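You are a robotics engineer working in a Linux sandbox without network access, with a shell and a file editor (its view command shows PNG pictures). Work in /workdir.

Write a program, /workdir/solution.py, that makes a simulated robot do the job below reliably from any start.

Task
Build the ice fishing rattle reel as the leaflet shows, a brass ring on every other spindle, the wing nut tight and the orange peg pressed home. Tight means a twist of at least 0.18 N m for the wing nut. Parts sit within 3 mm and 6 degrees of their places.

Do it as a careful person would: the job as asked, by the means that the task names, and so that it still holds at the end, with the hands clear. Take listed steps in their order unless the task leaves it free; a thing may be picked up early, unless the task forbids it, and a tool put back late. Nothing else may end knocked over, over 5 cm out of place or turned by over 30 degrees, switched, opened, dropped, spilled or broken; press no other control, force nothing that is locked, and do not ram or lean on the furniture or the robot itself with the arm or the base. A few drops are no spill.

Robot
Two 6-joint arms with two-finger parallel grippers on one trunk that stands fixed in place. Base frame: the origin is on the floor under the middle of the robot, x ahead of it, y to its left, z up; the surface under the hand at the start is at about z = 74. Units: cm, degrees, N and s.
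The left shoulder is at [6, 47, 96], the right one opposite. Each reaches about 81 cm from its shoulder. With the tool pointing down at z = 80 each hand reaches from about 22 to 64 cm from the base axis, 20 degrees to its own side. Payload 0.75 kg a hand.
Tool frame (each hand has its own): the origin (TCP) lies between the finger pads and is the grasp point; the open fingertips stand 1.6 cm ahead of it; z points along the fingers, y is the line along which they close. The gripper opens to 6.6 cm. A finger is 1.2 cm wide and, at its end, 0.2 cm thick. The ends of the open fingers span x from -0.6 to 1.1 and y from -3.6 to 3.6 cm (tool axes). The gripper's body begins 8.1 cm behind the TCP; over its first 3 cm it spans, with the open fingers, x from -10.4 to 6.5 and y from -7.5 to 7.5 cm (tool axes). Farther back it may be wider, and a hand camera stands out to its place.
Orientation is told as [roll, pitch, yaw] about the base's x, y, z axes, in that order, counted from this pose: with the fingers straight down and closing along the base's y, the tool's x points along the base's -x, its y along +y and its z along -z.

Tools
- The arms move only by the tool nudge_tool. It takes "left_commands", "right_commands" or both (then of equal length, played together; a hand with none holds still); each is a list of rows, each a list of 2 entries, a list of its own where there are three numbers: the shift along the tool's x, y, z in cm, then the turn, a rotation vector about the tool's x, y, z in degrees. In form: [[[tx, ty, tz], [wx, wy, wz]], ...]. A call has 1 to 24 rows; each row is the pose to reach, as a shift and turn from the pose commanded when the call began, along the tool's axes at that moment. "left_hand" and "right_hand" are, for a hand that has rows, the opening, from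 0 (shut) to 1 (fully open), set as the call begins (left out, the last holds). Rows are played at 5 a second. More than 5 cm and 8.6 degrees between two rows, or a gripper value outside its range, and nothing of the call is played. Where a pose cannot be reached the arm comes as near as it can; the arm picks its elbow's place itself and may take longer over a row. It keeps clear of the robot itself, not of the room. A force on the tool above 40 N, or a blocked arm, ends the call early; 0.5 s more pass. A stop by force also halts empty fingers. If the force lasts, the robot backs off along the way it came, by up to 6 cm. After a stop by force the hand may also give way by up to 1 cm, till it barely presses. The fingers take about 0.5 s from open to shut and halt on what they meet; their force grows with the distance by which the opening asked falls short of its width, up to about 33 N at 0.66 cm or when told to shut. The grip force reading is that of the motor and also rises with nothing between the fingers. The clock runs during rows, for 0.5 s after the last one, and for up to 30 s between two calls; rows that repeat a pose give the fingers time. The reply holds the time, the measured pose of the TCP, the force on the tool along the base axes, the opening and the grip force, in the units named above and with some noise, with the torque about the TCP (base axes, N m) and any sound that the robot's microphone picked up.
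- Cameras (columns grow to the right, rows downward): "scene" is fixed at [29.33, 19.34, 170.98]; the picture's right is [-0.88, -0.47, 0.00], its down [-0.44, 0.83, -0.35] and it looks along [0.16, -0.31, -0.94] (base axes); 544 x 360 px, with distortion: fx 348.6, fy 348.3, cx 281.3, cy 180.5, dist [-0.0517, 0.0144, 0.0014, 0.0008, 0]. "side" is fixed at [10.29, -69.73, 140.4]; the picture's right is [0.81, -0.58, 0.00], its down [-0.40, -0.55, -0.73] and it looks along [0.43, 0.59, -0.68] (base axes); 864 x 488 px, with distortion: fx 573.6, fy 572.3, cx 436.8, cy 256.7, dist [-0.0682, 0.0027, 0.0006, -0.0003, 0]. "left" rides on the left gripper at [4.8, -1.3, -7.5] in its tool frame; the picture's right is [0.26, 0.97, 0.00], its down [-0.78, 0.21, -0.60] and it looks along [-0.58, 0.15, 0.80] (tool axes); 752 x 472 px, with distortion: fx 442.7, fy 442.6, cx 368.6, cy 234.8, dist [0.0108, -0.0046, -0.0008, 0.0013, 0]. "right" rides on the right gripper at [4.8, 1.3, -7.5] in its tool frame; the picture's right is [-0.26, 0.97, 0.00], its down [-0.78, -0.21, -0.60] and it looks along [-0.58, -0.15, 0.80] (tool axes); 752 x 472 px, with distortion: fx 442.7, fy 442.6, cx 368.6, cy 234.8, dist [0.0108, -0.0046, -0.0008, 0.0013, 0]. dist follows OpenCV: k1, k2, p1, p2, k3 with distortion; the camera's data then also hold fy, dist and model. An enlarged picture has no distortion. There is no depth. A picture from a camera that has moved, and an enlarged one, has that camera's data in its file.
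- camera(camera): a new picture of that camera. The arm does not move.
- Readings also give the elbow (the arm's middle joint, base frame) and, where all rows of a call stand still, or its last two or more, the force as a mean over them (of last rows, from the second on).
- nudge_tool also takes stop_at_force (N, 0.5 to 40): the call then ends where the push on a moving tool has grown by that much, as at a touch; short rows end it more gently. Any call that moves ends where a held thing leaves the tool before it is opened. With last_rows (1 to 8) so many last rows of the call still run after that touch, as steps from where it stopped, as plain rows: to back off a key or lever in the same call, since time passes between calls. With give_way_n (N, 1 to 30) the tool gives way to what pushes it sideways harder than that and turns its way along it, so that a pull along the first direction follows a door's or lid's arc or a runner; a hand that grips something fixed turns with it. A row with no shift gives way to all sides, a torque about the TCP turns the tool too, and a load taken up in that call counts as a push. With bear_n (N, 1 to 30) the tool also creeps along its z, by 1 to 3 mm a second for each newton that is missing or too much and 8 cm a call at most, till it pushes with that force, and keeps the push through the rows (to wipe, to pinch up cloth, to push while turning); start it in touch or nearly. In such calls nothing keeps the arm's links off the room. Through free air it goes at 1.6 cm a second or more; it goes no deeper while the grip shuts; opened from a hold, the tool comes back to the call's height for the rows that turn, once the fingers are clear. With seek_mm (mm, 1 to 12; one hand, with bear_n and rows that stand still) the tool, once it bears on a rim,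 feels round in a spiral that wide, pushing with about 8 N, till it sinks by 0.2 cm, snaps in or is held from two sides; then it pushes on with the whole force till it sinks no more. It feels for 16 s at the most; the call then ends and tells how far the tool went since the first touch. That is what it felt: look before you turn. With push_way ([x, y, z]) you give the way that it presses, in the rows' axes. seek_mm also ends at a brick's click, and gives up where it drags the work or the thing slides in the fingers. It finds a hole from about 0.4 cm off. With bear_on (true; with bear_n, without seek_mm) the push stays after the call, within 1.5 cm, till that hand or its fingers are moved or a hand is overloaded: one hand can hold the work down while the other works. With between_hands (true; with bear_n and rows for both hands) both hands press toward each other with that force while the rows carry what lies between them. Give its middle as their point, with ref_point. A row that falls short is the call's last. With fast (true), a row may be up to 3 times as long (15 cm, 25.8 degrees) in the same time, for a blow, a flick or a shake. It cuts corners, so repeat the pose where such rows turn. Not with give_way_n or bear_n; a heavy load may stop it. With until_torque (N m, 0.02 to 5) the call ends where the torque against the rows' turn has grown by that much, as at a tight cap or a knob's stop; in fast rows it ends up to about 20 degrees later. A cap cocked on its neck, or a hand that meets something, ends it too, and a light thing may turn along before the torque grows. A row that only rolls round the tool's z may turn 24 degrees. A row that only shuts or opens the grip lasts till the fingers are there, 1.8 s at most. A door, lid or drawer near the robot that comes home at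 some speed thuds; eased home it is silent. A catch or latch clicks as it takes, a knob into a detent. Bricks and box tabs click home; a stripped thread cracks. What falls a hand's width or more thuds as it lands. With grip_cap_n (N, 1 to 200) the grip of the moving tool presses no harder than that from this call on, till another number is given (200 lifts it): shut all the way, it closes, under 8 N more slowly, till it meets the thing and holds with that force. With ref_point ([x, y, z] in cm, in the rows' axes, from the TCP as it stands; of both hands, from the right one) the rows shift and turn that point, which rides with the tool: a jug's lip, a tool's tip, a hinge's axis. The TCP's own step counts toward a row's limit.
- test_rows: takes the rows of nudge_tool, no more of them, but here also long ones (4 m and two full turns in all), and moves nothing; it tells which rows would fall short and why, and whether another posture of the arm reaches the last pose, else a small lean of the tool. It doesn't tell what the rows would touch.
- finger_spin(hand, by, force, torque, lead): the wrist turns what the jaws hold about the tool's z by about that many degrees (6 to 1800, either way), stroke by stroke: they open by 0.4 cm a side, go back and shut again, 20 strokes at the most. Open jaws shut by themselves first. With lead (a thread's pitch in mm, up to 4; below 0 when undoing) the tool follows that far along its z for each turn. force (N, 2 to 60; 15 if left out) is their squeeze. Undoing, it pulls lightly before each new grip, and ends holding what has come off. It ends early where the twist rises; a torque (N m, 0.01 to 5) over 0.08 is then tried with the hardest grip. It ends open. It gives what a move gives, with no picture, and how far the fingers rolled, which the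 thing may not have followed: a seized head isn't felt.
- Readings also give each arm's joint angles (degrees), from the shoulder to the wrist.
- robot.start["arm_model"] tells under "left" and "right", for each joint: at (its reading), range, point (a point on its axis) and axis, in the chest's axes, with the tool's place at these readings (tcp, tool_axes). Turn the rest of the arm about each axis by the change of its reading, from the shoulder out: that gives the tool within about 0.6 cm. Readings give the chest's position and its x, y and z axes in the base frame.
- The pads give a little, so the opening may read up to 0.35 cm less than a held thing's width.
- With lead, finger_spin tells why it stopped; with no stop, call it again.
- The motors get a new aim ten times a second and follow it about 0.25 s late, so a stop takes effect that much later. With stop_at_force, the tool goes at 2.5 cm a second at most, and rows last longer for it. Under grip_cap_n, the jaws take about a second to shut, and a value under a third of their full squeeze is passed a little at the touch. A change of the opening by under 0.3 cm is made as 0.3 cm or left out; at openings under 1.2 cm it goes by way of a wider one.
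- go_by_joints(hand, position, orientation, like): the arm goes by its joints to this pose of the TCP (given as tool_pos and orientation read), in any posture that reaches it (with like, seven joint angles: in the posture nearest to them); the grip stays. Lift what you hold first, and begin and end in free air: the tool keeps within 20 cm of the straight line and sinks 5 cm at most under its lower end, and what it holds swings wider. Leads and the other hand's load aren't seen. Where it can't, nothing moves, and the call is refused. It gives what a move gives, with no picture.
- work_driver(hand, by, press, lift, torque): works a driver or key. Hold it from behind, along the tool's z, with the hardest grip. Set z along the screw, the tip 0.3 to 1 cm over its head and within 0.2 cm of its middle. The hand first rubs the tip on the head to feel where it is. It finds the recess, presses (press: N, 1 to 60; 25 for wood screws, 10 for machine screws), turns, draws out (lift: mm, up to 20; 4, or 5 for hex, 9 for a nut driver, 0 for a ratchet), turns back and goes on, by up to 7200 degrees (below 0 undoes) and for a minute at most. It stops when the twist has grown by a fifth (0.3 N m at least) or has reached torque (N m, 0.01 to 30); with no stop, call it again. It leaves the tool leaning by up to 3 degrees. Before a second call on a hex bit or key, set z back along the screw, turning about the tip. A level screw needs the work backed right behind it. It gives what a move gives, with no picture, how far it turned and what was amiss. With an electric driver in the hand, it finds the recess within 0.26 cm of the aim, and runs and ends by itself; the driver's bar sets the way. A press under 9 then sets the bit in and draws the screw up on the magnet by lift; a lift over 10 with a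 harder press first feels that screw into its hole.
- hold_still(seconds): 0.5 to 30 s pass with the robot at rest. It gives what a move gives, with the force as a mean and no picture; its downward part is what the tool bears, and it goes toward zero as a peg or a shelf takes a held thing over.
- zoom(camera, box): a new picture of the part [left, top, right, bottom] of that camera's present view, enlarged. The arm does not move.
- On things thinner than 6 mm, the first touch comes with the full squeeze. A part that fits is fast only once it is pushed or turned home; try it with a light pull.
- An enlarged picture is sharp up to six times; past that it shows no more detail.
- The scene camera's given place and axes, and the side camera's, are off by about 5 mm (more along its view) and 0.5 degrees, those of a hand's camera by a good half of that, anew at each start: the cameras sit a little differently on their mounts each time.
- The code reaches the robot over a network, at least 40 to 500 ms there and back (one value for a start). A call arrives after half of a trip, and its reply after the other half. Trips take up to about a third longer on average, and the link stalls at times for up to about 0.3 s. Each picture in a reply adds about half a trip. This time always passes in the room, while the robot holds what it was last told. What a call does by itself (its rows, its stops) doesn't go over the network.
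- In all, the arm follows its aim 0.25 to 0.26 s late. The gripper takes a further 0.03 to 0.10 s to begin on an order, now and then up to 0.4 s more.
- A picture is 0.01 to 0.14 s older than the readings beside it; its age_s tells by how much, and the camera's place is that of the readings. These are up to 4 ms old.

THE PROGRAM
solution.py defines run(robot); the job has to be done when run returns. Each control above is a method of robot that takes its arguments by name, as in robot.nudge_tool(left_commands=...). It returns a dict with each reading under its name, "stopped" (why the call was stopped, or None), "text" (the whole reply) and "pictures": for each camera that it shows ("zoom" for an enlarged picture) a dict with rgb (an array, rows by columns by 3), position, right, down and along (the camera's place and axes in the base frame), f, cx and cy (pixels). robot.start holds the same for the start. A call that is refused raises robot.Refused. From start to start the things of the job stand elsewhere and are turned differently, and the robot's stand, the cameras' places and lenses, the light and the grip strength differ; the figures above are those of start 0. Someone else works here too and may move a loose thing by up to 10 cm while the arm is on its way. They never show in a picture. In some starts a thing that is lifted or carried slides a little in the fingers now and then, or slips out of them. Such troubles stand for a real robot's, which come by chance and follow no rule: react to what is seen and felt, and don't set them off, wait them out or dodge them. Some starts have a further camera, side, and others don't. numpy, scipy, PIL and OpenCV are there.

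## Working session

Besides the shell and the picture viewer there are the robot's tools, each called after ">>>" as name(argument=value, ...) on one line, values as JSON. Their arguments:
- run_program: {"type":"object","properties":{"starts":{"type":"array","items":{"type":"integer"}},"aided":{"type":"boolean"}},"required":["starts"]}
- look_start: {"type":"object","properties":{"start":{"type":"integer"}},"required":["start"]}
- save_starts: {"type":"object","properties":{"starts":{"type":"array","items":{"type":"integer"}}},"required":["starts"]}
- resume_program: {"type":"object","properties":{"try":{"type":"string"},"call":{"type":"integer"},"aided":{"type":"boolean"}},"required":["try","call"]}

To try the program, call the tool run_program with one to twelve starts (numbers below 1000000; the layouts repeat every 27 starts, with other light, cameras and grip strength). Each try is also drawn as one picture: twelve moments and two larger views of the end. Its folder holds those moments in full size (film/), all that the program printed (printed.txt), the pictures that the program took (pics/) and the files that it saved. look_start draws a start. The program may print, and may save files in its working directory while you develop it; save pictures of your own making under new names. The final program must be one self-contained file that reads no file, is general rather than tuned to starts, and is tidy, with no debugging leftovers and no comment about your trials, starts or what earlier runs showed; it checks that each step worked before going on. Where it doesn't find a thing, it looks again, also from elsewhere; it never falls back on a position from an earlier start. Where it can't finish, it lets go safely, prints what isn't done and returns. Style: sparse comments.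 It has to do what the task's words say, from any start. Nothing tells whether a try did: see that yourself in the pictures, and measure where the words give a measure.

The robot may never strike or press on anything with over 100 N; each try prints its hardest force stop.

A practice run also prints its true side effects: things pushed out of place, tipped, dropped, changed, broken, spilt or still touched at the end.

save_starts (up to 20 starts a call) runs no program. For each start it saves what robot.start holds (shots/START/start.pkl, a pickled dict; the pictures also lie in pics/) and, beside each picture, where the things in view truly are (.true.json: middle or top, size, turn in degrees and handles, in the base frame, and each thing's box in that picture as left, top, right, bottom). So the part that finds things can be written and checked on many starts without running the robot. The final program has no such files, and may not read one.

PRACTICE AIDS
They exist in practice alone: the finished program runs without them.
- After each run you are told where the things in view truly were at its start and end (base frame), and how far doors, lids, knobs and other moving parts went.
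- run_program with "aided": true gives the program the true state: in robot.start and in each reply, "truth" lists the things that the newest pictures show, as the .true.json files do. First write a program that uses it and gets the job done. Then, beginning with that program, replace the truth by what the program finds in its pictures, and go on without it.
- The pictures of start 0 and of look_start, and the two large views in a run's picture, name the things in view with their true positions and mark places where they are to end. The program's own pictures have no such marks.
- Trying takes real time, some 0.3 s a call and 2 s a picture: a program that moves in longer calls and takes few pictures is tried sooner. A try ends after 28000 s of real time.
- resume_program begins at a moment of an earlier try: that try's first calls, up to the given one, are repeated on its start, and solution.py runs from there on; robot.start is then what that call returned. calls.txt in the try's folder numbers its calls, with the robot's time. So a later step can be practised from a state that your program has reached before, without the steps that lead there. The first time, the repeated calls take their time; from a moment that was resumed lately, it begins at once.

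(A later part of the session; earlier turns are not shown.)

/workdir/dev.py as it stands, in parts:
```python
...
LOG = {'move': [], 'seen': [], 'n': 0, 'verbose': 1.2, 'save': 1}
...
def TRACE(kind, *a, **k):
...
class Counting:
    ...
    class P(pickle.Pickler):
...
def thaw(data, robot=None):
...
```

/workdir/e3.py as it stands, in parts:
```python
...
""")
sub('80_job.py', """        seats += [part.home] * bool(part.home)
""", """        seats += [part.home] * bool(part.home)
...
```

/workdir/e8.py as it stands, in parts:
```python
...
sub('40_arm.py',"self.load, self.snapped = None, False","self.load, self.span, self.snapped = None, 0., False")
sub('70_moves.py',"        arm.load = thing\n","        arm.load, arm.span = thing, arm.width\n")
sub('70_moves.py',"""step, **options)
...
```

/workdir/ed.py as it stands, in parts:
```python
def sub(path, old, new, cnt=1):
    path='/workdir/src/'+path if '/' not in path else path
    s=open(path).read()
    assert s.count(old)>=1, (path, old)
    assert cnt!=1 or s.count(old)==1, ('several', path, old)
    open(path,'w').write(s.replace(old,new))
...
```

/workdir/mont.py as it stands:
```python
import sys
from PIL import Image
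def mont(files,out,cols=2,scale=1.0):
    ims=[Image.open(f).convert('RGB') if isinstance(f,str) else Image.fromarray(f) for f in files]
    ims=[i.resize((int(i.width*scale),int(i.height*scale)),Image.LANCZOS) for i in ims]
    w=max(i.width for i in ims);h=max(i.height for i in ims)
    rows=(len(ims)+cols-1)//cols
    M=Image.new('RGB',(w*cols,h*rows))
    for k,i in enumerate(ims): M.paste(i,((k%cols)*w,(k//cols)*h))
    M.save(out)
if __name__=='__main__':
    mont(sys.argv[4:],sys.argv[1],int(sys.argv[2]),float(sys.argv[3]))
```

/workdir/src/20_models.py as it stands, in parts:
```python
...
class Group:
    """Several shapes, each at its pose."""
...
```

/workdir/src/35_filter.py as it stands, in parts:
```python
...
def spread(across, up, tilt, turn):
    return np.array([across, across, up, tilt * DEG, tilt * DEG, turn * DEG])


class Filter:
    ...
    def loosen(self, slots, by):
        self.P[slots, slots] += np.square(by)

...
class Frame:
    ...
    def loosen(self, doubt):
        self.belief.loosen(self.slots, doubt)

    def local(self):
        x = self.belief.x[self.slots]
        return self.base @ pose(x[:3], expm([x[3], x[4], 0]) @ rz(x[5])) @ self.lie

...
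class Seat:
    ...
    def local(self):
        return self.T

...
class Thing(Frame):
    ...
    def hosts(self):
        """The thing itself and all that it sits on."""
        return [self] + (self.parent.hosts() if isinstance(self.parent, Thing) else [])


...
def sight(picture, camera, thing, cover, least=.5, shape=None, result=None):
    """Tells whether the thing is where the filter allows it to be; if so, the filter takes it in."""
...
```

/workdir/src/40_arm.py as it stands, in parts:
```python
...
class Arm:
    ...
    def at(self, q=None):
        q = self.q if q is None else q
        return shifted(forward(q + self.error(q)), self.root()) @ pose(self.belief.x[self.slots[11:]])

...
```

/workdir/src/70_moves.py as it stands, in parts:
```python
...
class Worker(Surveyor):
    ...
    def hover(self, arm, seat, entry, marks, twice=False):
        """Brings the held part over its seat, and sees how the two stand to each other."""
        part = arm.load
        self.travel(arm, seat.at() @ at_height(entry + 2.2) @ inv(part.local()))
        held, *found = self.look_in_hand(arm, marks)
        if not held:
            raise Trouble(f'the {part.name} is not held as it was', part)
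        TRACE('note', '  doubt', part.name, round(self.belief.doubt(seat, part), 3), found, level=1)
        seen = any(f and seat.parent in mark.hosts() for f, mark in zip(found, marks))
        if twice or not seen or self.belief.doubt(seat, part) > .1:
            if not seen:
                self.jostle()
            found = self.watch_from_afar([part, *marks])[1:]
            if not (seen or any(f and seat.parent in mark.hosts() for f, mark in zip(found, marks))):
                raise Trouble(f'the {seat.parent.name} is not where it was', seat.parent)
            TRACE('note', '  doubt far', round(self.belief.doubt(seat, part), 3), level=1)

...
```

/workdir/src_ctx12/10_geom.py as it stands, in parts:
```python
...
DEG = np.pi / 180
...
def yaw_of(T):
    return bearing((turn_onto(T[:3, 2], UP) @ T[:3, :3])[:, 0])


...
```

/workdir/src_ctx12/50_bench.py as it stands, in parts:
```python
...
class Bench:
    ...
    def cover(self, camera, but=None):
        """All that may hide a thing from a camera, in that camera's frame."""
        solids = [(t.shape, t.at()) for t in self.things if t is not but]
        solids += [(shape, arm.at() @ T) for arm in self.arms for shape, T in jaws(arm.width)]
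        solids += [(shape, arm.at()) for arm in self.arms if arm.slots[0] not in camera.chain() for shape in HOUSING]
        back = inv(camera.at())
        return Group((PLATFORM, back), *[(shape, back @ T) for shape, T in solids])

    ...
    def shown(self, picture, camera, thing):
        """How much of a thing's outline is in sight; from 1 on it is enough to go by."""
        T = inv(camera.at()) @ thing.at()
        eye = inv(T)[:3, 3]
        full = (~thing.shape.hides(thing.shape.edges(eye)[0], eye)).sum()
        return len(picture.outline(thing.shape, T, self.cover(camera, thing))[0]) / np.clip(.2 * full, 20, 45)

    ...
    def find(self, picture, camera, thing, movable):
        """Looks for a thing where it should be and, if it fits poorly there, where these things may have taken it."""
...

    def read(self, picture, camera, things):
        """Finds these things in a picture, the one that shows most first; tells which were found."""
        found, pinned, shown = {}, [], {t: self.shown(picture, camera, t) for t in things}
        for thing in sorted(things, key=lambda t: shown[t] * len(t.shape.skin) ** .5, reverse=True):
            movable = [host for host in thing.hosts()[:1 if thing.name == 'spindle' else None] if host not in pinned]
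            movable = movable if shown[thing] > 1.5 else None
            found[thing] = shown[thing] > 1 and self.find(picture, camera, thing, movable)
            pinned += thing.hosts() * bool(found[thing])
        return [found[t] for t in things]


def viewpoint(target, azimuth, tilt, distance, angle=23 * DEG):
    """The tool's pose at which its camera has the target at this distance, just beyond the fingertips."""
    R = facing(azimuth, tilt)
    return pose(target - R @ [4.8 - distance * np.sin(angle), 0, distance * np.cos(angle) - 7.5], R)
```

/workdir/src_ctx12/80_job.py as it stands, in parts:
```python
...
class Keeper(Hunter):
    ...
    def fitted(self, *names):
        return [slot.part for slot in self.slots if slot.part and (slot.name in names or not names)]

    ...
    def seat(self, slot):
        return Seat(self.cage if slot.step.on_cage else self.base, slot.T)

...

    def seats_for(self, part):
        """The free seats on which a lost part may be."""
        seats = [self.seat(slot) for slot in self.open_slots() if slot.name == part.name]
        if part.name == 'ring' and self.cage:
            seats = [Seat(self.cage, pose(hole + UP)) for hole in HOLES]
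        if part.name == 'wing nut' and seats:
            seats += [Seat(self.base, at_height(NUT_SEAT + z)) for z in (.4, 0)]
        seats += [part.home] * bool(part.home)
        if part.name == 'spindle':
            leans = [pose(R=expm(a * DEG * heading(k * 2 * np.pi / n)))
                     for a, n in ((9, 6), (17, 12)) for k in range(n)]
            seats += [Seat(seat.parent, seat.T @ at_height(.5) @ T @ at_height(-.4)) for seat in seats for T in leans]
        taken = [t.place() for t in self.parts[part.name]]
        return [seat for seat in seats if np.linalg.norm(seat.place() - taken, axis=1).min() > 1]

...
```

```bash
cd /workdir; cat src/30_vision.py; cat dev.py | head -120; cat lib.py
```

```text
# ---------------------------------------------------------------- pictures

class Picture:
    def __init__(self, data):
        self.rgb = np.ascontiguousarray(data['rgb'])
        self.size = np.array(self.rgb.shape[1::-1])
        self.f = np.array([data['f'], data.get('fy', data['f'])])
        self.centre = np.array([data['cx'], data['cy']])
        self.dist = data.get('dist')
        u, _, v = np.linalg.svd(np.array([data['right'], data['down'], data['along']]).T)
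        self.T = pose(data['position'], u @ v)
        self.tone = cv2.GaussianBlur(20 * np.sqrt(self.rgb.astype('f4') + 8), (0, 0), .7)

    def pixel(self, P):
        """Pixels of points given in the camera's frame."""
        u = P[..., :2] / np.maximum(P[..., 2:], .1)
        if self.dist is not None:
            k, x, y = self.dist, u[..., 0], u[..., 1]
            r = np.minimum(x * x + y * y, 2)
            g = 1 + r * (k[0] + r * (k[1] + r * k[4]))
            u = np.stack([x * g + 2 * k[2] * x * y + k[3] * (r + 2 * x * x),
                          y * g + k[2] * (r + 2 * y * y) + 2 * k[3] * x * y], -1)
        return u * self.f + self.centre

    def crop(self, middle, radius):
        part = copy.copy(self)
        low = np.clip(middle - radius, 0, self.size - 20).astype(int)
        high = np.clip(middle + radius, low + 20, self.size).astype(int)
        part.rgb, part.tone = (image[low[1]:high[1], low[0]:high[0]].copy() for image in (self.rgb, self.tone))
        part.size, part.centre = high - low, self.centre - low
        return part

    def shows(self, uv, margin=0):
        return ((uv >= margin) & (uv <= self.size - 1 - margin)).all(-1)

    def outline(self, shape, T, cover):
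        """The edge points of a shape at T that are in sight, and their directions."""
        eye = inv(T)[:3, 3]
        P, D = shape.edges(eye)
        C = apply(T, P)
        use = self.shows(self.pixel(C), 4) & (C[:, 2] > 1)
        use[use] = ~shape.hides(P[use], eye)
        use[use] = ~cover.hides(C[use], np.zeros(3))
        return P[use], D[use]

    def trace(self, T, P, D):
        uv = self.pixel(apply(T, P))
        along = unit(self.pixel(apply(T, P + .01 * D)) - uv)
        return uv, np.c_[-along[:, 1], along[:, 0]]

    def crossings(self, uv, across, reach):
        """Offset and strength of the picture's edges along each point's normal."""
        steps = np.arange(-reach - 2, reach + 3)
        line = uv[:, None] + across[:, None] * steps[:, None]
        along = np.c_[across[:, 1], -across[:, 0]][:, None]
        profile = sum(sample(self.tone, line + k * along) for k in (-3, -1.5, 0, 1.5, 3)) / 5
        slope = np.linalg.norm(profile[:, 2:] - profile[:, :-2], axis=2) / 3.5
        a, b, c = slope[:, :-2], slope[:, 1:-1], slope[:, 2:]
        peak = (b > a) & (b >= c)
        return steps[2:-2] + np.where(peak, .5 * (a - c) / np.minimum(a - 2 * b + c, -1e-6), 0), b * peak

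    def floor(self):
        """The edge strength that grain alone gives."""
        grain = self.tone[2::4, 2:] - self.tone[2::4, :-2]
        return .35 + .45 * np.percentile(np.linalg.norm(grain, axis=2), 35)

    def search(self, shape, guesses, cover, reach, step=None, mute=None):
        """Slides the outline of each guess over the picture; gives (guess, pose), the best on its edges first."""
        step = step or int(np.clip(self.f[0] / guesses[0][2, 3] / 22, 1, 5))
        small = cv2.GaussianBlur(cv2.resize(self.tone, None, fx=1 / step, fy=1 / step,
                                            interpolation=cv2.INTER_AREA), (0, 0), .8)
        gx, gy = cv2.Sobel(small, -1, 1, 0) / 8, cv2.Sobel(small, -1, 0, 1) / 8
        slopes = [np.linalg.norm(gx * np.cos(a) + gy * np.sin(a), axis=2) for a in np.arange(8) * np.pi / 8]
        slopes = [np.sqrt(np.minimum(s, 12)) for s in slopes]
        if mute is not None:
            mute = cv2.resize(mute.astype('f4'), small.shape[1::-1], interpolation=cv2.INTER_AREA)
            slopes = np.array(slopes) * (1 - mute)
        r = int(reach / step) + 1
        maps = [np.pad(slopes[k] - .6 * slopes[(k + 4) % 8], r + 2) for k in range(8)]
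        found = []
        for n, T in enumerate(guesses):
            P, D = self.outline(shape, T, cover)
            if len(P) < 12:
                continue
            uv, across = self.trace(T, P[::1 + len(P) // 300], D[::1 + len(P) // 300])
            ways = np.round(np.arctan2(across[:, 1], across[:, 0]) / np.pi * 8).astype(int) % 8
            spots = np.round((uv + .5) / step + 1.5).astype(int)
            score = sum(maps[k][v:v + 2 * r + 1, u:u + 2 * r + 1] for (u, v), k in zip(spots, ways)) / len(uv)
            for _ in range(2):
                v, u = np.unravel_index(score.argmax(), score.shape)
                ray = apply(T, P.mean(0))
                goal = ray / ray[2] + np.r_[np.array([u - r, v - r]) * step / self.f, 0]
                found.append((score[v, u], n, pose(R=turn_onto(ray, goal)) @ T))
                score[max(v - 4, 0):v + 5, max(u - 4, 0):u + 5] = -9
        return [f[1:] for f in sorted(found, key=lambda f: -f[0])]

    def fit(self, shape, T, expected, spread, cover):
        """Draws the outline onto the picture's edges, starting at T, under a prior of covariance spread.

        Gives the pose, the information that the edges hold about it, and the share of the outline that was met;
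        that share is cut where only the round parts were met, and not those that tell the turn.
        """
        prior, floor = np.linalg.inv(spread), self.floor()
        coarse = np.clip(self.f[0] / T[2, 3] * .09, 3, 12)
        for n, gate in enumerate(np.r_[np.geomspace(coarse, 1.1, 7), 1, 1]):
            if n in (0, 2, 5):
                P, D = self.outline(shape, T, cover)
                if len(P) < 12:
                    return T, np.zeros((6, 6)), 0.
            uv, across = self.trace(T, P, D)
            C = apply(T, P)
            g = across * self.f / C[:, 2:]
            g = np.c_[g, -(g * C[:, :2]).sum(1) / C[:, 2]] @ T[:3, :3]
            J = np.c_[g, np.cross(P, g)]
            where, strength = self.crossings(uv, across, int(2 * gate + 2))
            worth = np.sqrt(np.clip(strength - floor, 0, 10) / 10)
            rows, x, pull = np.arange(len(P)), np.zeros(6), offset(T, expected)
            for _ in range(4):
                weights = worth * np.exp(-.5 * ((where - (J @ x)[:, None]) / gate) ** 2)
                best = weights.argmax(1)
                w = weights[rows, best] * min(.7, 20 / len(P))
                info = J.T @ (J * w[:, None])
                x = np.linalg.solve(info + prior, J.T @ (w * where[rows, best]) + prior @ pull)
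            T = bump(T, x)
        met = ((np.abs(where - (J @ x)[:, None]) < 1.2) & (strength > 1.5 * floor)).any(1)
        telling = np.abs(J[:, 5]) > .4 * self.f[0] / C[:, 2]
        TRACE('share', met.sum() / (len(P) + 8), met[telling].sum(), telling.sum())
        return T, info, min(met.sum() / (len(P) + 8), (met[telling].sum() + 4) / (telling.sum() + 4) + .2)

    def support(self, shape, T, cover):
        """The share of the outline that lies on edges, in the direction where it is least; and its length."""
        P, D = self.outline(shape, T, cover)
        if len(P) < 12:
            return 0., 0
        uv, across = self.trace(T, P, D)
        where, strength = self.crossings(uv, across, 4)
        met = ((np.abs(where) < 1.2) & (strength > 1.5 * self.floor())).any(1)
        weights = (np.array([heading(k * np.pi / 6)[:2] for k in range(6)]) @ across.T) ** 6
        return (weights @ met / (weights.sum(1) + 2)).min(), len(P)


def sample(image, uv):
    uv = uv.astype('f4')
    return cv2.remap(image, uv[..., 0], uv[..., 1], cv2.INTER_LINEAR, borderMode=cv2.BORDER_REPLICATE)


# ---- dev hooks
import pickle, time, os, sys, json, glob
np.set_printoptions(precision=2, suppress=True, linewidth=200)
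LOG = {'move': [], 'seen': [], 'n': 0, 'verbose': 1.2, 'save': 1}
def draw(pic, shape, T, im=None, cover=None, col=(0, 255, 255)):
    im = pic.rgb.copy() if im is None else im
    P, D = pic.outline(shape, T, cover or Group())
    for u, v in np.round(pic.pixel(apply(T, P))).astype(int): im[v:v + 2, u:u + 2] = col
    return im
def TRACE(kind, *a, **k):
    if kind == 'from': LOG['q0'] = a[0].q
    elif kind == 'move':
        arm, q0, path, aim, way, free, stopped = a
        LOG['move'].append(dict(side=arm.side, t=arm.reply['t'], q0=q0, goal=path[-1], n=len(path), aim=aim, way=way, free=free, q=arm.q, trim=arm.trim.copy()))
        if LOG['verbose'] > 1.5: print('   move', arm.side, arm.reply['t'], len(path), 'short', (path[-1] - arm.q) / DEG, 'miss', apply(arm.at(path[-1]), FINGERTIP) - apply(arm.at(), FINGERTIP))
    elif kind == 'sight':
        thing, pic, camera, cover, ok, found, shape = a
        cands = LOG.get('cands', [])
        share, odd, miss, parts = next((c[1:] for c in cands if found and c[0] is found[1]), (0, 0, np.zeros(6), (0, 0, 0)))
        T = found[1] if ok else inv(camera.at()) @ thing.at()
        arm = camera.parent if isinstance(camera.parent, Arm) else getattr(camera.parent, 'parent', None) if isinstance(camera, Frame) else None
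        hand = isinstance(arm, Arm)
        if hand and not hasattr(pic, 'n'):
            LOG['n'] += 1; pic.n = LOG['n']; pic.im = pic.rgb.copy()
        if not ok or share < .65 or odd > 12: LOG['odd'] = True
        if LOG['verbose'] and thing.name != 'fingers' and sys._getframe(2).f_code.co_name != ('rummage' if not ok else '') and (not ok or share < .62 or odd > 15 or LOG['verbose'] > 1.2): print(f'  [{getattr(pic, "n", "-")}] {"seen" if ok else "MISS"} {thing.name} share {share:.2f}' + (f' ({parts[0]:.2f} {parts[1]}/{parts[2]})' if parts and parts[0] > share else '') + f' odd {odd:.1f}', *([miss[:3], miss[3:] / DEG] if ok else []))
        if LOG['save'] and hand:
            draw(pic, shape, T, pic.im, cover, (0, 255, 255) if ok else (255, 0, 0))
            cv2.putText(pic.im, str(pic.n), (5, 22), 0, .7, (255, 255, 0), 2)
            cv2.imwrite(f'{LOG.get("dir", ".")}/see{pic.n:03d}.jpg', pic.im[..., ::-1], [cv2.IMWRITE_JPEG_QUALITY, 85])
        if ok and hand:
            LOG['seen'].append(dict(n=pic.n, side=arm.side, q=arm.q, name=thing.name, slot=thing.slots[0], T=T, info=found[2], held=thing.parent is arm, mount=arm.mount, miss=miss, share=share, odd=odd, parts=parts))
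    elif kind == 'share': LOG['share'] = a
    elif kind == 'cand':
        LOG['cands'] = LOG.get('cands', [])[-12:] + [(a[2], a[4], a[5], a[6], LOG.get('share'))]
        if LOG['verbose'] > 2: print('     cand', a[0].name, a[4:], a[2][:3, 3])
    elif kind == 'planned':
        t, p = a
        LOG['plan'] = f'{t.name} ({t.place()[0]:.0f},{t.place()[1]:.0f}) ' + (f'{p.arm.side[0]} tilt {np.arccos(-p.hold.T[2, 2]) / DEG * np.sign(-p.hold.T[2, 0] or 1):.0f} w {p.hold.width:.1f}+{p.hold.room} hc {p.hold.cost:.1f} drop {p.drop} cost {p.cost:.1f}' if p.arm else 'NONE')
        if LOG['verbose'] > 1.3: print('PLAN', LOG['plan'])
    elif kind == 'check':
        if LOG['save']:
            b = a[0]; n = b.robot.n
            open(f'ck_{n}.pkl', 'wb').write(freeze((n, LOG['n'], b)))
            print(f'== call {n} t {LOG.get("t", 0):.0f} pic {LOG["n"]}', a[1].__name__, *[s.name for s in b.open_slots()[:a[1].__name__ == 'mount']])
    elif kind == 'crash':
        import traceback
        if not isinstance(a[0], Trouble): print('CRASH', traceback.format_exc()[-900:])
    elif kind == 'views':
        b = a[0]; LOG['leads'] = []
        if LOG['save']:
            firsts = [m.first for m in b.arms]
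            for m in b.arms: m.first = None
            open(f'views{LOG["n"] + 1:03d}.pkl', 'wb').write(freeze(a))
            for m, f in zip(b.arms, firsts): m.first = f
    elif kind == 'leads':
        LOG['leads'] = [(l.share, l.T) for l in a[1]]
        if LOG['verbose'] > 1.2:
            for l in a[1]: print('      lead %.2f %.0f' % l[:2], apply(l.T, a[0].shape.skin.mean(0)), round(lean(l.T) / DEG))
    elif kind == 'deduced':
        views, part = a; found = sorted(LOG.pop('leads', []), key=lambda l: -l[0])
        mid = lambda T: apply(T, part.shape.skin.mean(0))
        found = found[:1] + [l for l in found if np.linalg.norm(mid(l[1]) - mid(found[0][1])) > 1.5][:1]
        LOG['n'] += 1
        print(f'  [{LOG["n"]}]', 'nothing' if part.lost() else 'FOUND' + ' lying' * bool(part.lying()) + ' lean %.0f' % (lean(part.at() @ inv(part.lie)) / DEG), part.name, *[f'{s:.2f} {mid(T)} {lean(T) / DEG:.0f}' for s, T in found])
        if LOG['save']:
            ims = []
            for pic, camera, cover, mask in views:
                im = pic.rgb.copy(); im[mask > 0] = im[mask > 0] * .75
                for (s, T), col in list(zip(found, [(255, 0, 0) if part.lost() else (0, 255, 0), (255, 0, 255)]))[::-1]: draw(pic, part.shape, inv(camera) @ T, im, cover, col)
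                ims.append(im)
            im = np.hstack(ims); cv2.putText(im, str(LOG['n']), (5, 22), 0, .7, (255, 255, 0), 2)
            cv2.imwrite(f'{LOG.get("dir", ".")}/hunt{LOG["n"]:03d}.jpg', im[..., ::-1], [cv2.IMWRITE_JPEG_QUALITY, 85])
    elif kind == 'keep': LOG['kept'] = LOG['plan']
    elif kind == 'kept': LOG['plan'] = LOG.pop('kept', None)
    elif kind == 'reply':
        r = a[0].reply; heard = [l.strip() for l in r['text'].split('\n') if 'heard' in l or 'short' in l]
        LOG['t'] = r['t']
        if heard or (r['stopped'] and 'torque grew' not in r['stopped']): print('   t', r['t'], *heard, (r['stopped'] or '')[:110])
    elif kind == 'stock':
        LOG['stock'] = LOG.get('stock', 0) + 1
        if LOG['save']:
            draw_all(*a[:3], f'over{LOG["stock"]}.jpg'); v = a[1]
            pickle.dump(dict(png=cv2.imencode('.png', v.rgb)[1], T=v.T, f=v.f, centre=v.centre), open(f'over{LOG["stock"]}.pkl', 'wb'))
        print('STOCK lost:', [t.name for t in a[0].things if t.lost()], 'located', [(t.name, t.place()) for t in a[3]])
    elif kind == 'note' and LOG['verbose'] >= k.get('level', 0):
        print(*a)
def truth(n):
    names = {}
    for f in glob.glob(f'/workdir/shots/{n}/pics/*.true.json'):
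        for t in json.load(open(f))['things']: names[(t['name'], tuple(t['centre']))] = t
    return list(names.values())
def draw_all(b, pic, cam, name):
    im = pic.rgb.copy(); back = inv(cam.at())
    for t in b.things:
        if not t.lost():
            P, D = pic.outline(t.shape, back @ t.at(), Group())
            for u, v in np.round(pic.pixel(apply(back @ t.at(), P))).astype(int): im[v, u] = (0, 255, 255)
            if t.parent is None: cv2.putText(im, t.name, tuple((pic.pixel(apply(back, t.place())) + 12).astype(int).tolist()), 0, .7, (255, 255, 0), 2)
    for u, v in np.round(pic.pixel(apply(back @ b.leaflet.at(), LEAFLET.points))).astype(int):
        if u >= 0 and v >= 0: im[v:v + 3, u:u + 3] = (255, 0, 255)
    if name: cv2.imwrite(name, im[..., ::-1])
    return im
class Counting:
    def __init__(s, robot, n=0): s.r, s.start, s.Refused, s.n = robot, robot.start, robot.Refused, n
    def __getattr__(s, name):
        f = getattr(s.r, name)
        def g(**k):
            s.n += 1
            return f(**k)
        return g
import io
def freeze(obj):
    class P(pickle.Pickler):
        def persistent_id(s, o):
            if isinstance(o, (Counting, Fake)): return ('robot', 0)
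            if isinstance(o, type) and globals().get(o.__name__) is o: return ('g', o.__name__)
            if isinstance(o, Kind) and o.name in KINDS: return ('kind', o.name)
            if isinstance(o, Picture): return ('pic', cv2.imencode('.png', o.rgb)[1].tobytes(), o.f, o.centre, o.dist, o.T)
            if isinstance(o, (Lathe, Block, Group)):
import glob,os,pickle,sys
sys.path.insert(0,'/workdir')
for _f in sorted(glob.glob('/workdir/src/[0-9]*.py'))+['/workdir/dev.py']: exec(compile(open(_f).read(),_f,'exec'))
from mont import mont
LOG['dir']='/workdir/v/see';os.makedirs(LOG['dir'],exist_ok=True)
def rect(pic,T,xr,yr,z=0,S=40,grid=1,plane='xy',gamma=1):
    a,b=np.meshgrid(np.arange(xr[0],xr[1],1/S),np.arange(yr[1],yr[0],-1/S))
    P=np.stack([a,b,a*0+z] if plane=='xy' else [a,a*0+z,b] if plane=='xz' else [a*0+z,a,b],-1)
    im=sample(pic.rgb,pic.pixel(apply(T,P)));im=(255*(im/255.)**gamma).astype('u1')
    for x in np.arange(np.ceil(xr[0]/grid)*grid,xr[1],grid):
        for y in np.arange(np.ceil(yr[0]/grid)*grid,yr[1],grid):
            cv2.circle(im,(int(round((x-xr[0])*S)),int(round((yr[1]-y)*S))),3 if abs(x)+abs(y)<1e-6 else 1,(0,255,255) if abs(x*y)>1e-6 else (255,0,255),-1)
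    return im
def mkpic(s):
    T=s['T'];return Picture(dict(rgb=s['rgb'],f=s['f'][0],fy=s['f'][1],cx=s['centre'][0],cy=s['centre'][1],position=T[:3,3],right=T[:3,0],down=T[:3,1],along=T[:3,2]))
```

```bash
cd /workdir; python mont.py v/m389.jpg 3 0.8 runs/076_start389/see04{1,2,4,5,7,8}.jpg; sed -n 120,160p dev.py; awk 'NR>=205 && NR<=228' runs/076_start389/calls.txt | cut -c1-220
```

```text
            if isinstance(o, (Lathe, Block, Group)):
                for k, v in globals().items():
                    if v is o: return ('g', k)
    f = io.BytesIO(); P(f).dump(obj)
    return f.getvalue()
class Fake:
    def __init__(s, start=None): s.start = start
def thaw(data, robot=None):
    class U(pickle.Unpickler):
        def persistent_load(s, p):
            if p[0] == 'pic':
                T = p[5]
                return Picture(dict(rgb=cv2.imdecode(np.frombuffer(p[1], 'u1'), 1), f=p[2][0], fy=p[2][1], cx=p[3][0], cy=p[3][1], dist=p[4], position=T[:3, 3], right=T[:3, 0], down=T[:3, 1], along=T[:3, 2]))
            return (robot or Fake()) if p[0] == 'robot' else globals()[p[1]] if p[0] == 'g' else KINDS[p[1]]
    obj = U(io.BytesIO(data)).load()
    for b in obj:
        for a in getattr(b, 'arms', []) if isinstance(b, Bench) else []: a.pair = b.arms
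    return obj
def checkpoint(obj, robot, name):
    open(f'ck_{name}.pkl', 'wb').write(freeze((robot.n, LOG['n'], obj)))
    print('CK', name, robot.n)
def restore(path, robot):
    robot.n, LOG['n'], obj = thaw(open(path, 'rb').read(), robot)
    return obj
plain_read = Bench.read
def read_and_keep(self, picture, camera, things):
    firsts = [a.first for a in self.arms]; replies = [a.reply for a in self.arms]
    for a in self.arms: a.first = None; a.reply = {k: v for k, v in a.reply.items() if k != 'pictures'}
    data = freeze((self, picture, camera, things)) if LOG['save'] else None
    for a, f, r in zip(self.arms, firsts, replies): a.first, a.reply = f, r
    LOG['odd'] = False
    out = plain_read(self, picture, camera, things)
    if data and (LOG['odd'] or LOG['save'] > 1): open(f'pre{picture.n:03d}.pkl', 'wb').write(data)
    return out
Bench.read = read_and_keep
205 467.6 s zoom
206 470.9 s nudge_tool
207 472.9 s nudge_tool
208 474.1 s nudge_tool
209 475.7 s nudge_tool
210 476.7 s nudge_tool
211 478.7 s nudge_tool
212 484.1 s nudge_tool
213 484.2 s zoom
214 492.0 s nudge_tool
215 492.1 s zoom
216 494.9 s nudge_tool
217 496.2 s nudge_tool
218 497.8 s nudge_tool
219 502.8 s nudge_tool
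220 502.9 s zoom
221 508.9 s nudge_tool
222 510.1 s nudge_tool
223 511.5 s nudge_tool
224 513.5 s nudge_tool
225 515.1 s nudge_tool
226 516.1 s nudge_tool
227 517.7 s nudge_tool
228 519.3 s nudge_tool
```

View /workdir/v/m389.jpg

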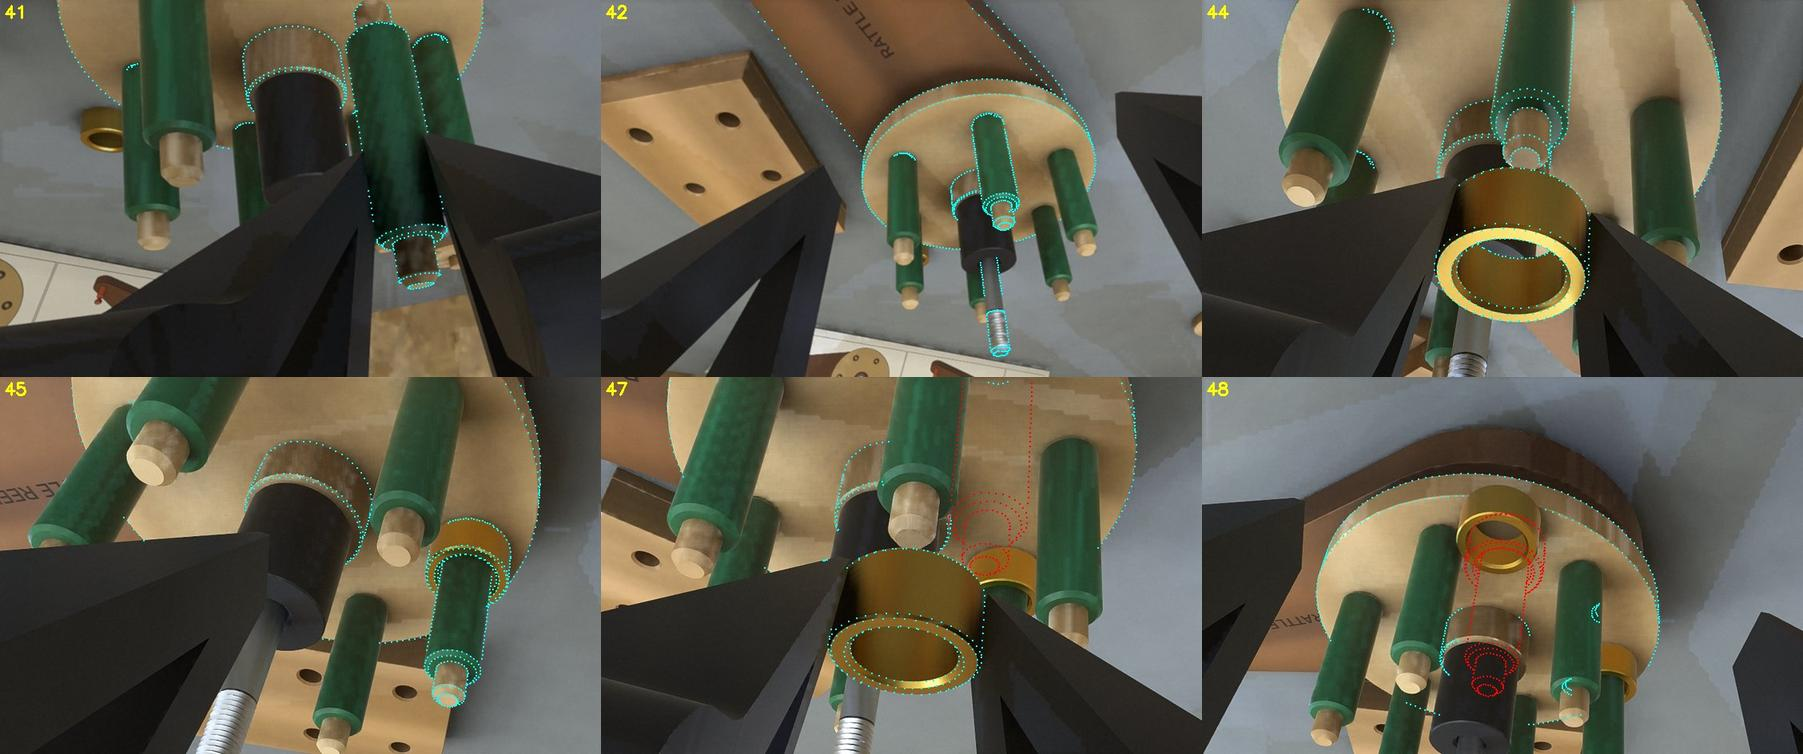

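```bash
cd /workdir; grep -n "cover(" src/*.py dev.py | cut -c1-170; echo; for r in 073 074 075 076; do grep -h "doubt ring" runs/${r}_start*/log.txt; done | sed 's/doubt ring [0-9.]* //; s/np\.//g; s/_//g' | sort | uniq -c; echo;  for r in 073 074 075 076; do grep -h "doubt disc" runs/${r}_start*/log.txt; done | sed 's/doubt disc [0-9.]* //; s/np\.//g; s/_//g' | sort | uniq -c; cat ed.py
```

```text
src/50_bench.py:13:    def cover(self, camera, but=None):
src/50_bench.py:52:        return len(picture.outline(thing.shape, T, self.cover(camera, thing))[0]) / np.clip(.2 * full, 20, 45)
src/50_bench.py:63:        cover, before = self.cover(camera, thing), self.belief.P.copy()
src/75_hunt.py:55:        cover, T = self.cover(arm.camera), arm.camera.at()
src/75_hunt.py:149:                        and sight(picture, arm.camera, part, self.cover(arm.camera, part), .6)

      1   [False, False]
      5   [False, True]
      1   [True, False]
     44   [True, True]

     15   [False, False, False, False, False, False, False, False]
      1   [False, True, False, False, False, False, False, False]
     18   [False]
def sub(path, old, new, cnt=1):
    path='/workdir/src/'+path if '/' not in path else path
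    s=open(path).read()
    assert s.count(old)>=1, (path, old)
    assert cnt!=1 or s.count(old)==1, ('several', path, old)
    open(path,'w').write(s.replace(old,new))
def between(path, a, b, new):
    path='/workdir/src/'+path if '/' not in path else path
    s=open(path).read()
    assert s.count(a)==1, (path,a,s.count(a))
    i=s.index(a); j=s.index(b,i+1) if b else len(s)
    open(path,'w').write(s[:i]+new+s[j:])
```

```bash
cd /workdir; cp -r src src_ctx13; cat > /tmp/e1.py <<'E'
from ed import *
sub('50_bench.py', "def cover(self, camera, but=None):", "def cover(self, camera, *but):")
sub('50_bench.py', "for t in self.things if t is not but]", "for t in self.things if t not in but]")
sub('80_job.py', '''    def seats_for(self, part):
''', '''    def read(self, picture, camera, things):
        """The cage spins freely: where none of its spindles is found, it is looked for at other turns."""
        belief, riders = self.belief, self.fitted('spindle', 'ring')
        before = belief.x.copy(), belief.P.copy()
        found = super().read(picture, camera, things)
        spindles = {t: seen for t, seen in zip(things, found) if t in self.fitted('spindle')}
        if any(spindles.values()) or not any(self.shown(picture, camera, t) > 1.5 for t in spindles):
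            return found
        after, (belief.x, belief.P) = (belief.x, belief.P), before
        self.cage.loosen(spread(0, 0, 0, 20))
        shape = Group(*[(t.shape, t.local()) for t in riders])
        TRACE('note', '  cage spun? yaw', round(yaw_of(self.cage.at()) / DEG), level=1)
        if sight(picture, camera, self.cage, self.cover(camera, *riders), .55, shape):
            TRACE('note', '  cage SPUN to', round(yaw_of(self.cage.at()) / DEG), level=1)
            return super().read(picture, camera, things)
        belief.x, belief.P = after
        return found

    def seats_for(self, part):
''')
sub('70_moves.py', '''        seen = any(f and seat.parent in mark.hosts() for f, mark in zip(found, marks))
''', '''        telling = [mark.name == 'spindle' if part.name == 'ring' else seat.parent in mark.hosts() for mark in marks]
        seen = any(itertools.compress(found, telling))
''')
sub('70_moves.py', "if not (seen or any(f and seat.parent in mark.hosts() for f, mark in zip(found, marks))):", "if not (seen or any(itertools.compress(found, telling))):")
E
PYTHONPATH=/workdir python /tmp/e1.py
cat > /tmp/t1.py <<'E'
import sys,time
sys.path.insert(0,'/workdir')
from lib import *
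LOG['save']=1; LOG['verbose']=1.3
Bench.read=plain_read
for f in sys.argv[1:]:
    b,pic,cam,things=thaw(open(f,'rb').read())
    LOG['n']=int(f[-7:-4])-1
    t=time.time(); print(f,[t.name for t in things]); print(b.read(pic,cam,things),'%.1fs'%(time.time()-t))
E
python /tmp/t1.py runs/076_start389/pre0{47,48,49,51,52,53,54,55}.pkl 2>&1 | grep -v "MISS spindle\|MISS ring" | cut -c1-170
```

```text
runs/076_start389/pre047.pkl ['ring', 'disc', 'spindle']
  [47] seen disc share 0.79 odd 1.2 [-0.05  0.05 -0.04] [ 0.08  0.25 -1.22]
  [47] seen ring share 0.88 odd 0.1 [-0.01 -0.03  0.05] [-0.14  0.87  0.  ]
  cage spun? yaw 40
  [47] seen disc share 0.76 odd 2.8 [-0.05  0.09  0.02] [ 0.03  0.05 -2.75]
  cage SPUN to 41
  [47] seen disc share 0.80 odd 0.9 [ 0.01 -0.01 -0.02] [-0.01 -0.01  0.01]
  [47] seen spindle share 0.81 odd 0.2 [-0.   -0.01 -0.01] [-0.03  0.1   0.01]
  [47] seen ring share 0.87 odd 0.1 [-0.01 -0.03  0.05] [-0.13  0.88  0.  ]
[np.True_, np.True_, np.True_] 2.2s
runs/076_start389/pre048.pkl ['ring', 'disc', 'spindle']
  [48] seen disc share 0.68 (0.75 15/36) odd 3.3 [ 0.19 -1.09  0.02] [-0.15 -0.14 -4.02]
  cage spun? yaw 24
  [48] MISS disc share 0.36 odd 12.4
[np.False_, True, np.False_] 2.9s
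runs/076_start389/pre049.pkl ['ring', 'disc', 'spindle']
  [49] MISS disc share 0.46 (0.72 7/39) odd 0.3
  [49] MISS disc share 0.39 (0.72 3/33) odd 1.0
  [49] seen ring share 0.88 odd 3.2 [-0.61  0.94  0.07] [0.21 0.25 3.03]
  cage spun? yaw 16
  [49] seen disc share 0.72 odd 2.8 [ 0.02  0.08 -0.01] [ 0.26 -0.1   0.52]
  cage SPUN to 42
  [49] seen disc share 0.81 odd 0.4 [-0.01  0.01  0.01] [-0.02  0.02  0.  ]
  [49] seen spindle share 0.78 odd 0.0 [-0.   -0.01  0.01] [-0.05 -0.06  0.  ]
[np.False_, np.True_, np.True_] 3.1s
runs/076_start389/pre051.pkl ['ring', 'disc', 'spindle']
  [51] MISS disc share 0.42 odd 4.9
  [51] MISS disc share 0.33 (0.41 4/59) odd 17.9
  [51] seen ring share 0.90 odd 0.1 [-0.05 -0.    0.05] [ 0.06 -0.19 -0.  ]
  cage spun? yaw 19
  [51] MISS disc share 0.64 odd 24.3
[np.True_, np.False_, False] 3.9s
runs/076_start389/pre052.pkl ['ring', 'disc', 'spindle']
  [52] seen disc share 0.87 odd 11.7 [ 0.49 -0.8   0.07] [-0.03 -0.1   1.07]
  [52] seen ring share 0.80 odd 3.6 [ 0.02  0.23 -0.39] [ 0.23 -0.03  0.09]
  cage spun? yaw 19
  [52] seen disc share 0.62 odd 8.7 [-0.03 -0.77  0.17] [ 0.14 -0.14  1.35]
  cage SPUN to 42
  [52] seen disc share 0.91 odd 2.2 [ 0.02 -0.18 -0.11] [-0.06 -0.01  0.02]
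  [52] seen spindle share 0.82 odd 0.2 [ 0.01 -0.01 -0.04] [-0.04  0.22  0.02]
  [52] seen ring share 0.80 odd 3.4 [ 0.    0.23 -0.38] [ 0.22 -0.03  0.07]
[np.True_, np.True_, np.True_] 2.2s
runs/076_start389/pre053.pkl ['ring', 'disc', 'spindle']
  [53] MISS disc share 0.46 (0.71 15/68) odd 0.9
  [53] MISS disc share 0.46 (0.68 14/66) odd 4.8
  [53] seen ring share 0.84 odd 0.6 [-0.12  0.11 -0.16] [ 0.01 -0.   -1.1 ]
  cage spun? yaw 20
  [53] MISS disc share 0.46 odd 2.9
[np.True_, np.False_, np.False_] 2.7s
runs/076_start389/pre054.pkl ['disc', 'spindle', 'spindle', 'spindle', 'spindle', 'spindle', 'spindle', 'ring', 'ring', 'ring']
  [54] seen disc share 0.80 odd 11.0 [ 0.36 -0.43 -0.06] [-0.12 -0.19 -3.16]
  [54] seen ring share 0.84 odd 0.3 [-0.02  0.02 -0.05] [-0.29 -0.36 -0.36]
  cage spun? yaw 19
  [54] MISS disc share 0.52 odd 8.0
[np.True_, np.False_, np.False_, np.False_, np.False_, np.False_, np.False_, np.False_, np.False_, np.True_] 4.0s
runs/076_start389/pre055.pkl ['disc', 'spindle', 'spindle', 'spindle', 'spindle', 'spindle', 'spindle', 'ring', 'ring']
  [55] seen disc share 0.71 odd 0.7 [0.03 0.07 0.  ] [ 0.15 -0.02  0.02]
  [55] seen ring share 0.59 odd 5.5 [0.12 0.01 0.21] [-0.28  0.38 -1.15]
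  cage spun? yaw 17
  [55] MISS disc share 0.48 odd 1.9
[np.True_, np.False_, np.False_, np.False_, np.False_, np.False_, np.False_, np.True_, np.False_] 4.0s
```

```bash
cd /workdir; cat > /tmp/t2.py <<'E'
import sys,time
sys.path.insert(0,'/workdir')
from lib import *
LOG['save']=1; LOG['verbose']=3
b,pic,cam,things=thaw(open('runs/076_start389/pre047.pkl','rb').read())
c=b.cage
sd=lambda t: np.sqrt(np.diag(b.belief.P)[t.slots])/[1,1,1,DEG,DEG,DEG]
print('yaw',yaw_of(c.at())/DEG,'sd',sd(c),'base',sd(b.base), 'shown',[b.shown(pic,cam,t) for t in things])
old=TRACE
def TRACE(kind,*a,**k):
    if kind=='cand': print('   cand',a[0].name,'yaw %.1f'%(yaw_of(cam.at()@a[2])/DEG),'share %.2f odd %.1f'%(a[4],a[5]),LOG.get('share'))
    if kind=='share': LOG['share']=a
import lib; lib.TRACE=TRACE
print(b.find(pic,cam,c,[c,b.base]), yaw_of(c.at())/DEG)
E
python /tmp/t2.py; sed -n 1,155p src/20_models.py
```

```text
yaw 39.850481872067306 sd [0.05 0.05 0.09 0.24 0.23 7.03] base [0.12 0.12 0.1  0.07 0.07 7.03] shown [np.float64(4.791666666666666), np.float64(3.0), np.float64(3.597285067873303)]
   cand disc yaw 39.8 share 0.51 odd 0.6 (np.float64(0.6685714285714286), np.int64(9), np.int64(38))
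   cand disc yaw 39.8 share 0.60 odd 0.6 (np.float64(0.7307692307692307), np.int64(6), np.int64(21))
   cand disc yaw 42.4 share 0.72 odd 0.2 (np.float64(0.7206703910614525), np.int64(22), np.int64(42))
   cand disc yaw 42.3 share 0.72 odd 0.2 (np.float64(0.7247191011235955), np.int64(22), np.int64(41))
   cand disc yaw 23.6 share 0.79 odd 1.2 (np.float64(0.7902097902097902), np.int64(6), np.int64(11))
   cand disc yaw 42.3 share 0.73 odd 0.4 (np.float64(0.7303370786516854), np.int64(23), np.int64(41))
True 23.630434225136014
# ---------------------------------------------------------------- shapes

class Lathe:
    """A turned solid about z: outer and inner profile as (radius, height), and six holes on a circle."""

    def __init__(self, outer, inner=None, holes=None):
        self.outer = np.array(outer, float)
        self.inner = None if inner is None else np.array(inner, float)
        self.holes = None if holes is None else np.array(holes, float)
        self.radius, self.low, self.high = self.outer[:, 0].max(), self.outer[0, 1], self.outer[-1, 1]
        self.reversible = np.allclose(self.outer[::-1] * [1, -1] + [0, self.high], self.outer, atol=.01)
        self.flips = [np.eye(4)] + [pose(self.high * UP, np.diag([1, -1, -1]))] * self.reversible
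        circles = [(0, 0, r, z) for r, z in list(outer) + list(inner or [])]
        circles += [(x, y, r, z) for x, y, _ in HOLES for r, z in holes or []]
        P, D = [], []
        for x, y, r, z in circles:
            a = np.linspace(0, 2 * np.pi, int(18 + 26 * r), endpoint=False)
            P.append(np.c_[x + r * np.cos(a), y + r * np.sin(a), z + 0 * a])
            D.append(np.c_[-np.sin(a), np.cos(a), 0 * a])
        self.creases = np.vstack(P), np.vstack(D)
        profile = np.vstack([spaced(a, b, .6)[1:] for a, b in zip(self.outer[:-1], self.outer[1:])] + [outer[0]])
        self.skin = np.array([r * heading(a) + z * UP for r, z in profile for a in spaced(0, 2 * np.pi, .55 / r)[1:]])

    def inside(self, P, e=.012):
        z, r = P[..., 2], np.hypot(P[..., 0], P[..., 1])
        rs, zs = self.outer.T
        m = (z > self.low + e) & (z < self.high - e)
        m &= r < np.minimum(np.interp(z + e, zs, rs), np.interp(z - e, zs, rs)) - e
        if self.inner is not None:
            m &= r > np.interp(z, self.inner[:, 1], self.inner[:, 0]) + e
        if self.holes is not None:
            a = wrap(np.arctan2(P[..., 1], P[..., 0]), np.pi / 3)
            m &= np.hypot(r * np.cos(a) - CAGE, r * np.sin(a)) > np.interp(z, self.holes[:, 1], self.holes[:, 0]) + e
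        return m

    def hides(self, P, eye):
        d = eye - P + 1e-9
        a, b = (d[:, :2] ** 2).sum(1), (P[:, :2] * d[:, :2]).sum(1)
        root = np.sqrt(np.maximum(b * b - a * ((P[:, :2] ** 2).sum(1) - self.radius ** 2), 0))
        u, v = (self.low - P[:, 2]) / d[:, 2], (self.high - P[:, 2]) / d[:, 2]
        t0 = np.maximum(np.maximum((-b - root) / a, np.minimum(u, v)), 0)
        t1 = np.minimum(np.minimum((-b + root) / a, np.maximum(u, v)), 1)
        hit = t1 > t0
        if hit.any():
            t = t0[hit, None] + (t1 - t0)[hit, None] * RAY_STEPS
            hit[hit] = self.inside(P[hit, None] + d[hit, None] * t[..., None]).any(1)
        return hit

    def edges(self, eye):
        P, D = [self.creases[0]], [self.creases[1]]
        for (r0, z0), (r1, z1) in zip(self.outer[:-1], self.outer[1:]):
            c = (r0 + (r1 - r0) * (eye[2] - z0) / (z1 - z0)) / (np.hypot(eye[0], eye[1]) + 1e-9)
            if z1 - z0 < .19 or abs(c) >= 1:
                continue
            t = np.linspace(.1, .9, int(2 + 6 * (z1 - z0)))[:, None]
            for side in (1, -1):
                h = heading(bearing(eye) + side * np.arccos(c))
                a, b = r0 * h + z0 * UP, r1 * h + z1 * UP
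                P.append(a + t * (b - a))
                D.append(0 * t + unit(b - a))
        return np.vstack(P), np.vstack(D)


class Block:
    """The convex hull of some corners."""

    def __init__(self, corners, density=3., slack=.012):
        self.corners, self.slack = np.array(corners, float), slack
        hull = ConvexHull(self.corners)
        self.planes = np.unique(hull.equations.round(6), axis=0)
        P, D, N = [], [], []
        for i, (face, others) in enumerate(zip(hull.simplices, hull.neighbors)):
            for k, j in enumerate(others):
                normals = hull.equations[[i, j], :3]
                if j > i and normals[0] @ normals[1] < .9995:
                    a, b = self.corners[np.delete(face, k)]
                    n = int(np.ceil(np.linalg.norm(b - a) * density))
                    P += [a + (b - a) * (m + .5) / n for m in range(n)]
                    D += [unit(b - a)] * n
                    N += [normals] * n
        self.points, self.ways, self.normals = np.array(P), np.array(D), np.array(N)
        self.sharp = (self.normals[:, 0] * self.normals[:, 1]).sum(1) < .8
        low, high = self.corners.min(0), self.corners.max(0)
        top = np.array(list(itertools.product(spaced(low[0], high[0], .8), spaced(low[1], high[1], .8), high[2:])))
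        self.skin = np.vstack([self.points[::max(1, int(density / 1.5))], top[self.distance(top) < .01]])

    def distance(self, P):
        return (P @ self.planes[:, :3].T + self.planes[:, 3]).max(-1)

    def hides(self, P, eye):
        depth = P @ self.planes[:, :3].T + self.planes[:, 3] + self.slack
        rate = (eye - P) @ self.planes[:, :3].T + 1e-12
        t = -depth / rate
        return np.where(rate < 0, t, 0).max(1).clip(0) < np.where(rate > 0, t, 1).min(1).clip(max=1)

    def edges(self, eye):
        front = np.einsum('ijk,ik->ij', self.normals, eye - self.points) > 0
        use = (front[:, 0] != front[:, 1]) | (self.sharp & front[:, 0])
        return self.points[use], self.ways[use]


class Pit:
    """The mouth of a blind hole: it shows an edge and hides nothing."""
    skin = np.zeros((0, 3))

    def __init__(self, circles):
        self.creases = Lathe(circles).creases

    def hides(self, P, eye):
        return np.zeros(len(P), bool)

    def edges(self, eye):
        return self.creases


class Group:
    """Several shapes, each at its pose."""
    reversible, flips = False, [np.eye(4)]

    def __init__(self, *members):
        self.members = [m if isinstance(m, tuple) else (m, np.eye(4)) for m in members]

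    def skin(self):
        return np.vstack([apply(T, shape.skin) for shape, T in self.members])

    def hides(self, P, eye):
        hidden = np.zeros(len(P), bool)
        for shape, T in self.members:
            back = inv(T)
            hidden |= shape.hides(apply(back, P), apply(back, eye))
        return hidden

    def edges(self, eye):
        found = [(shape.edges(apply(inv(T), eye)), T) for shape, T in self.members]
        return np.vstack([apply(T, e[0]) for e, T in found]), np.vstack([e[1] @ T[:3, :3].T for e, T in found])


def box(xs, ys, zs):
    return Block(list(itertools.product(xs, ys, zs)))


def bore(r, h, c, way=1):
    return [(r + way * c, 0), (r, c), (r, h - c), (r + way * c, h)]


def tube(outer, inner, h, c_outer, c_inner):
    return Lathe(bore(outer, h, c_outer, -1), bore(inner, h, c_inner))


RAY_STEPS = np.r_[np.geomspace(.005, .1, 7), np.linspace(.16, .98, 13)]
CAGE = 4.4
HOLES = [CAGE * heading(k * np.pi / 3) for k in range(6)]
```

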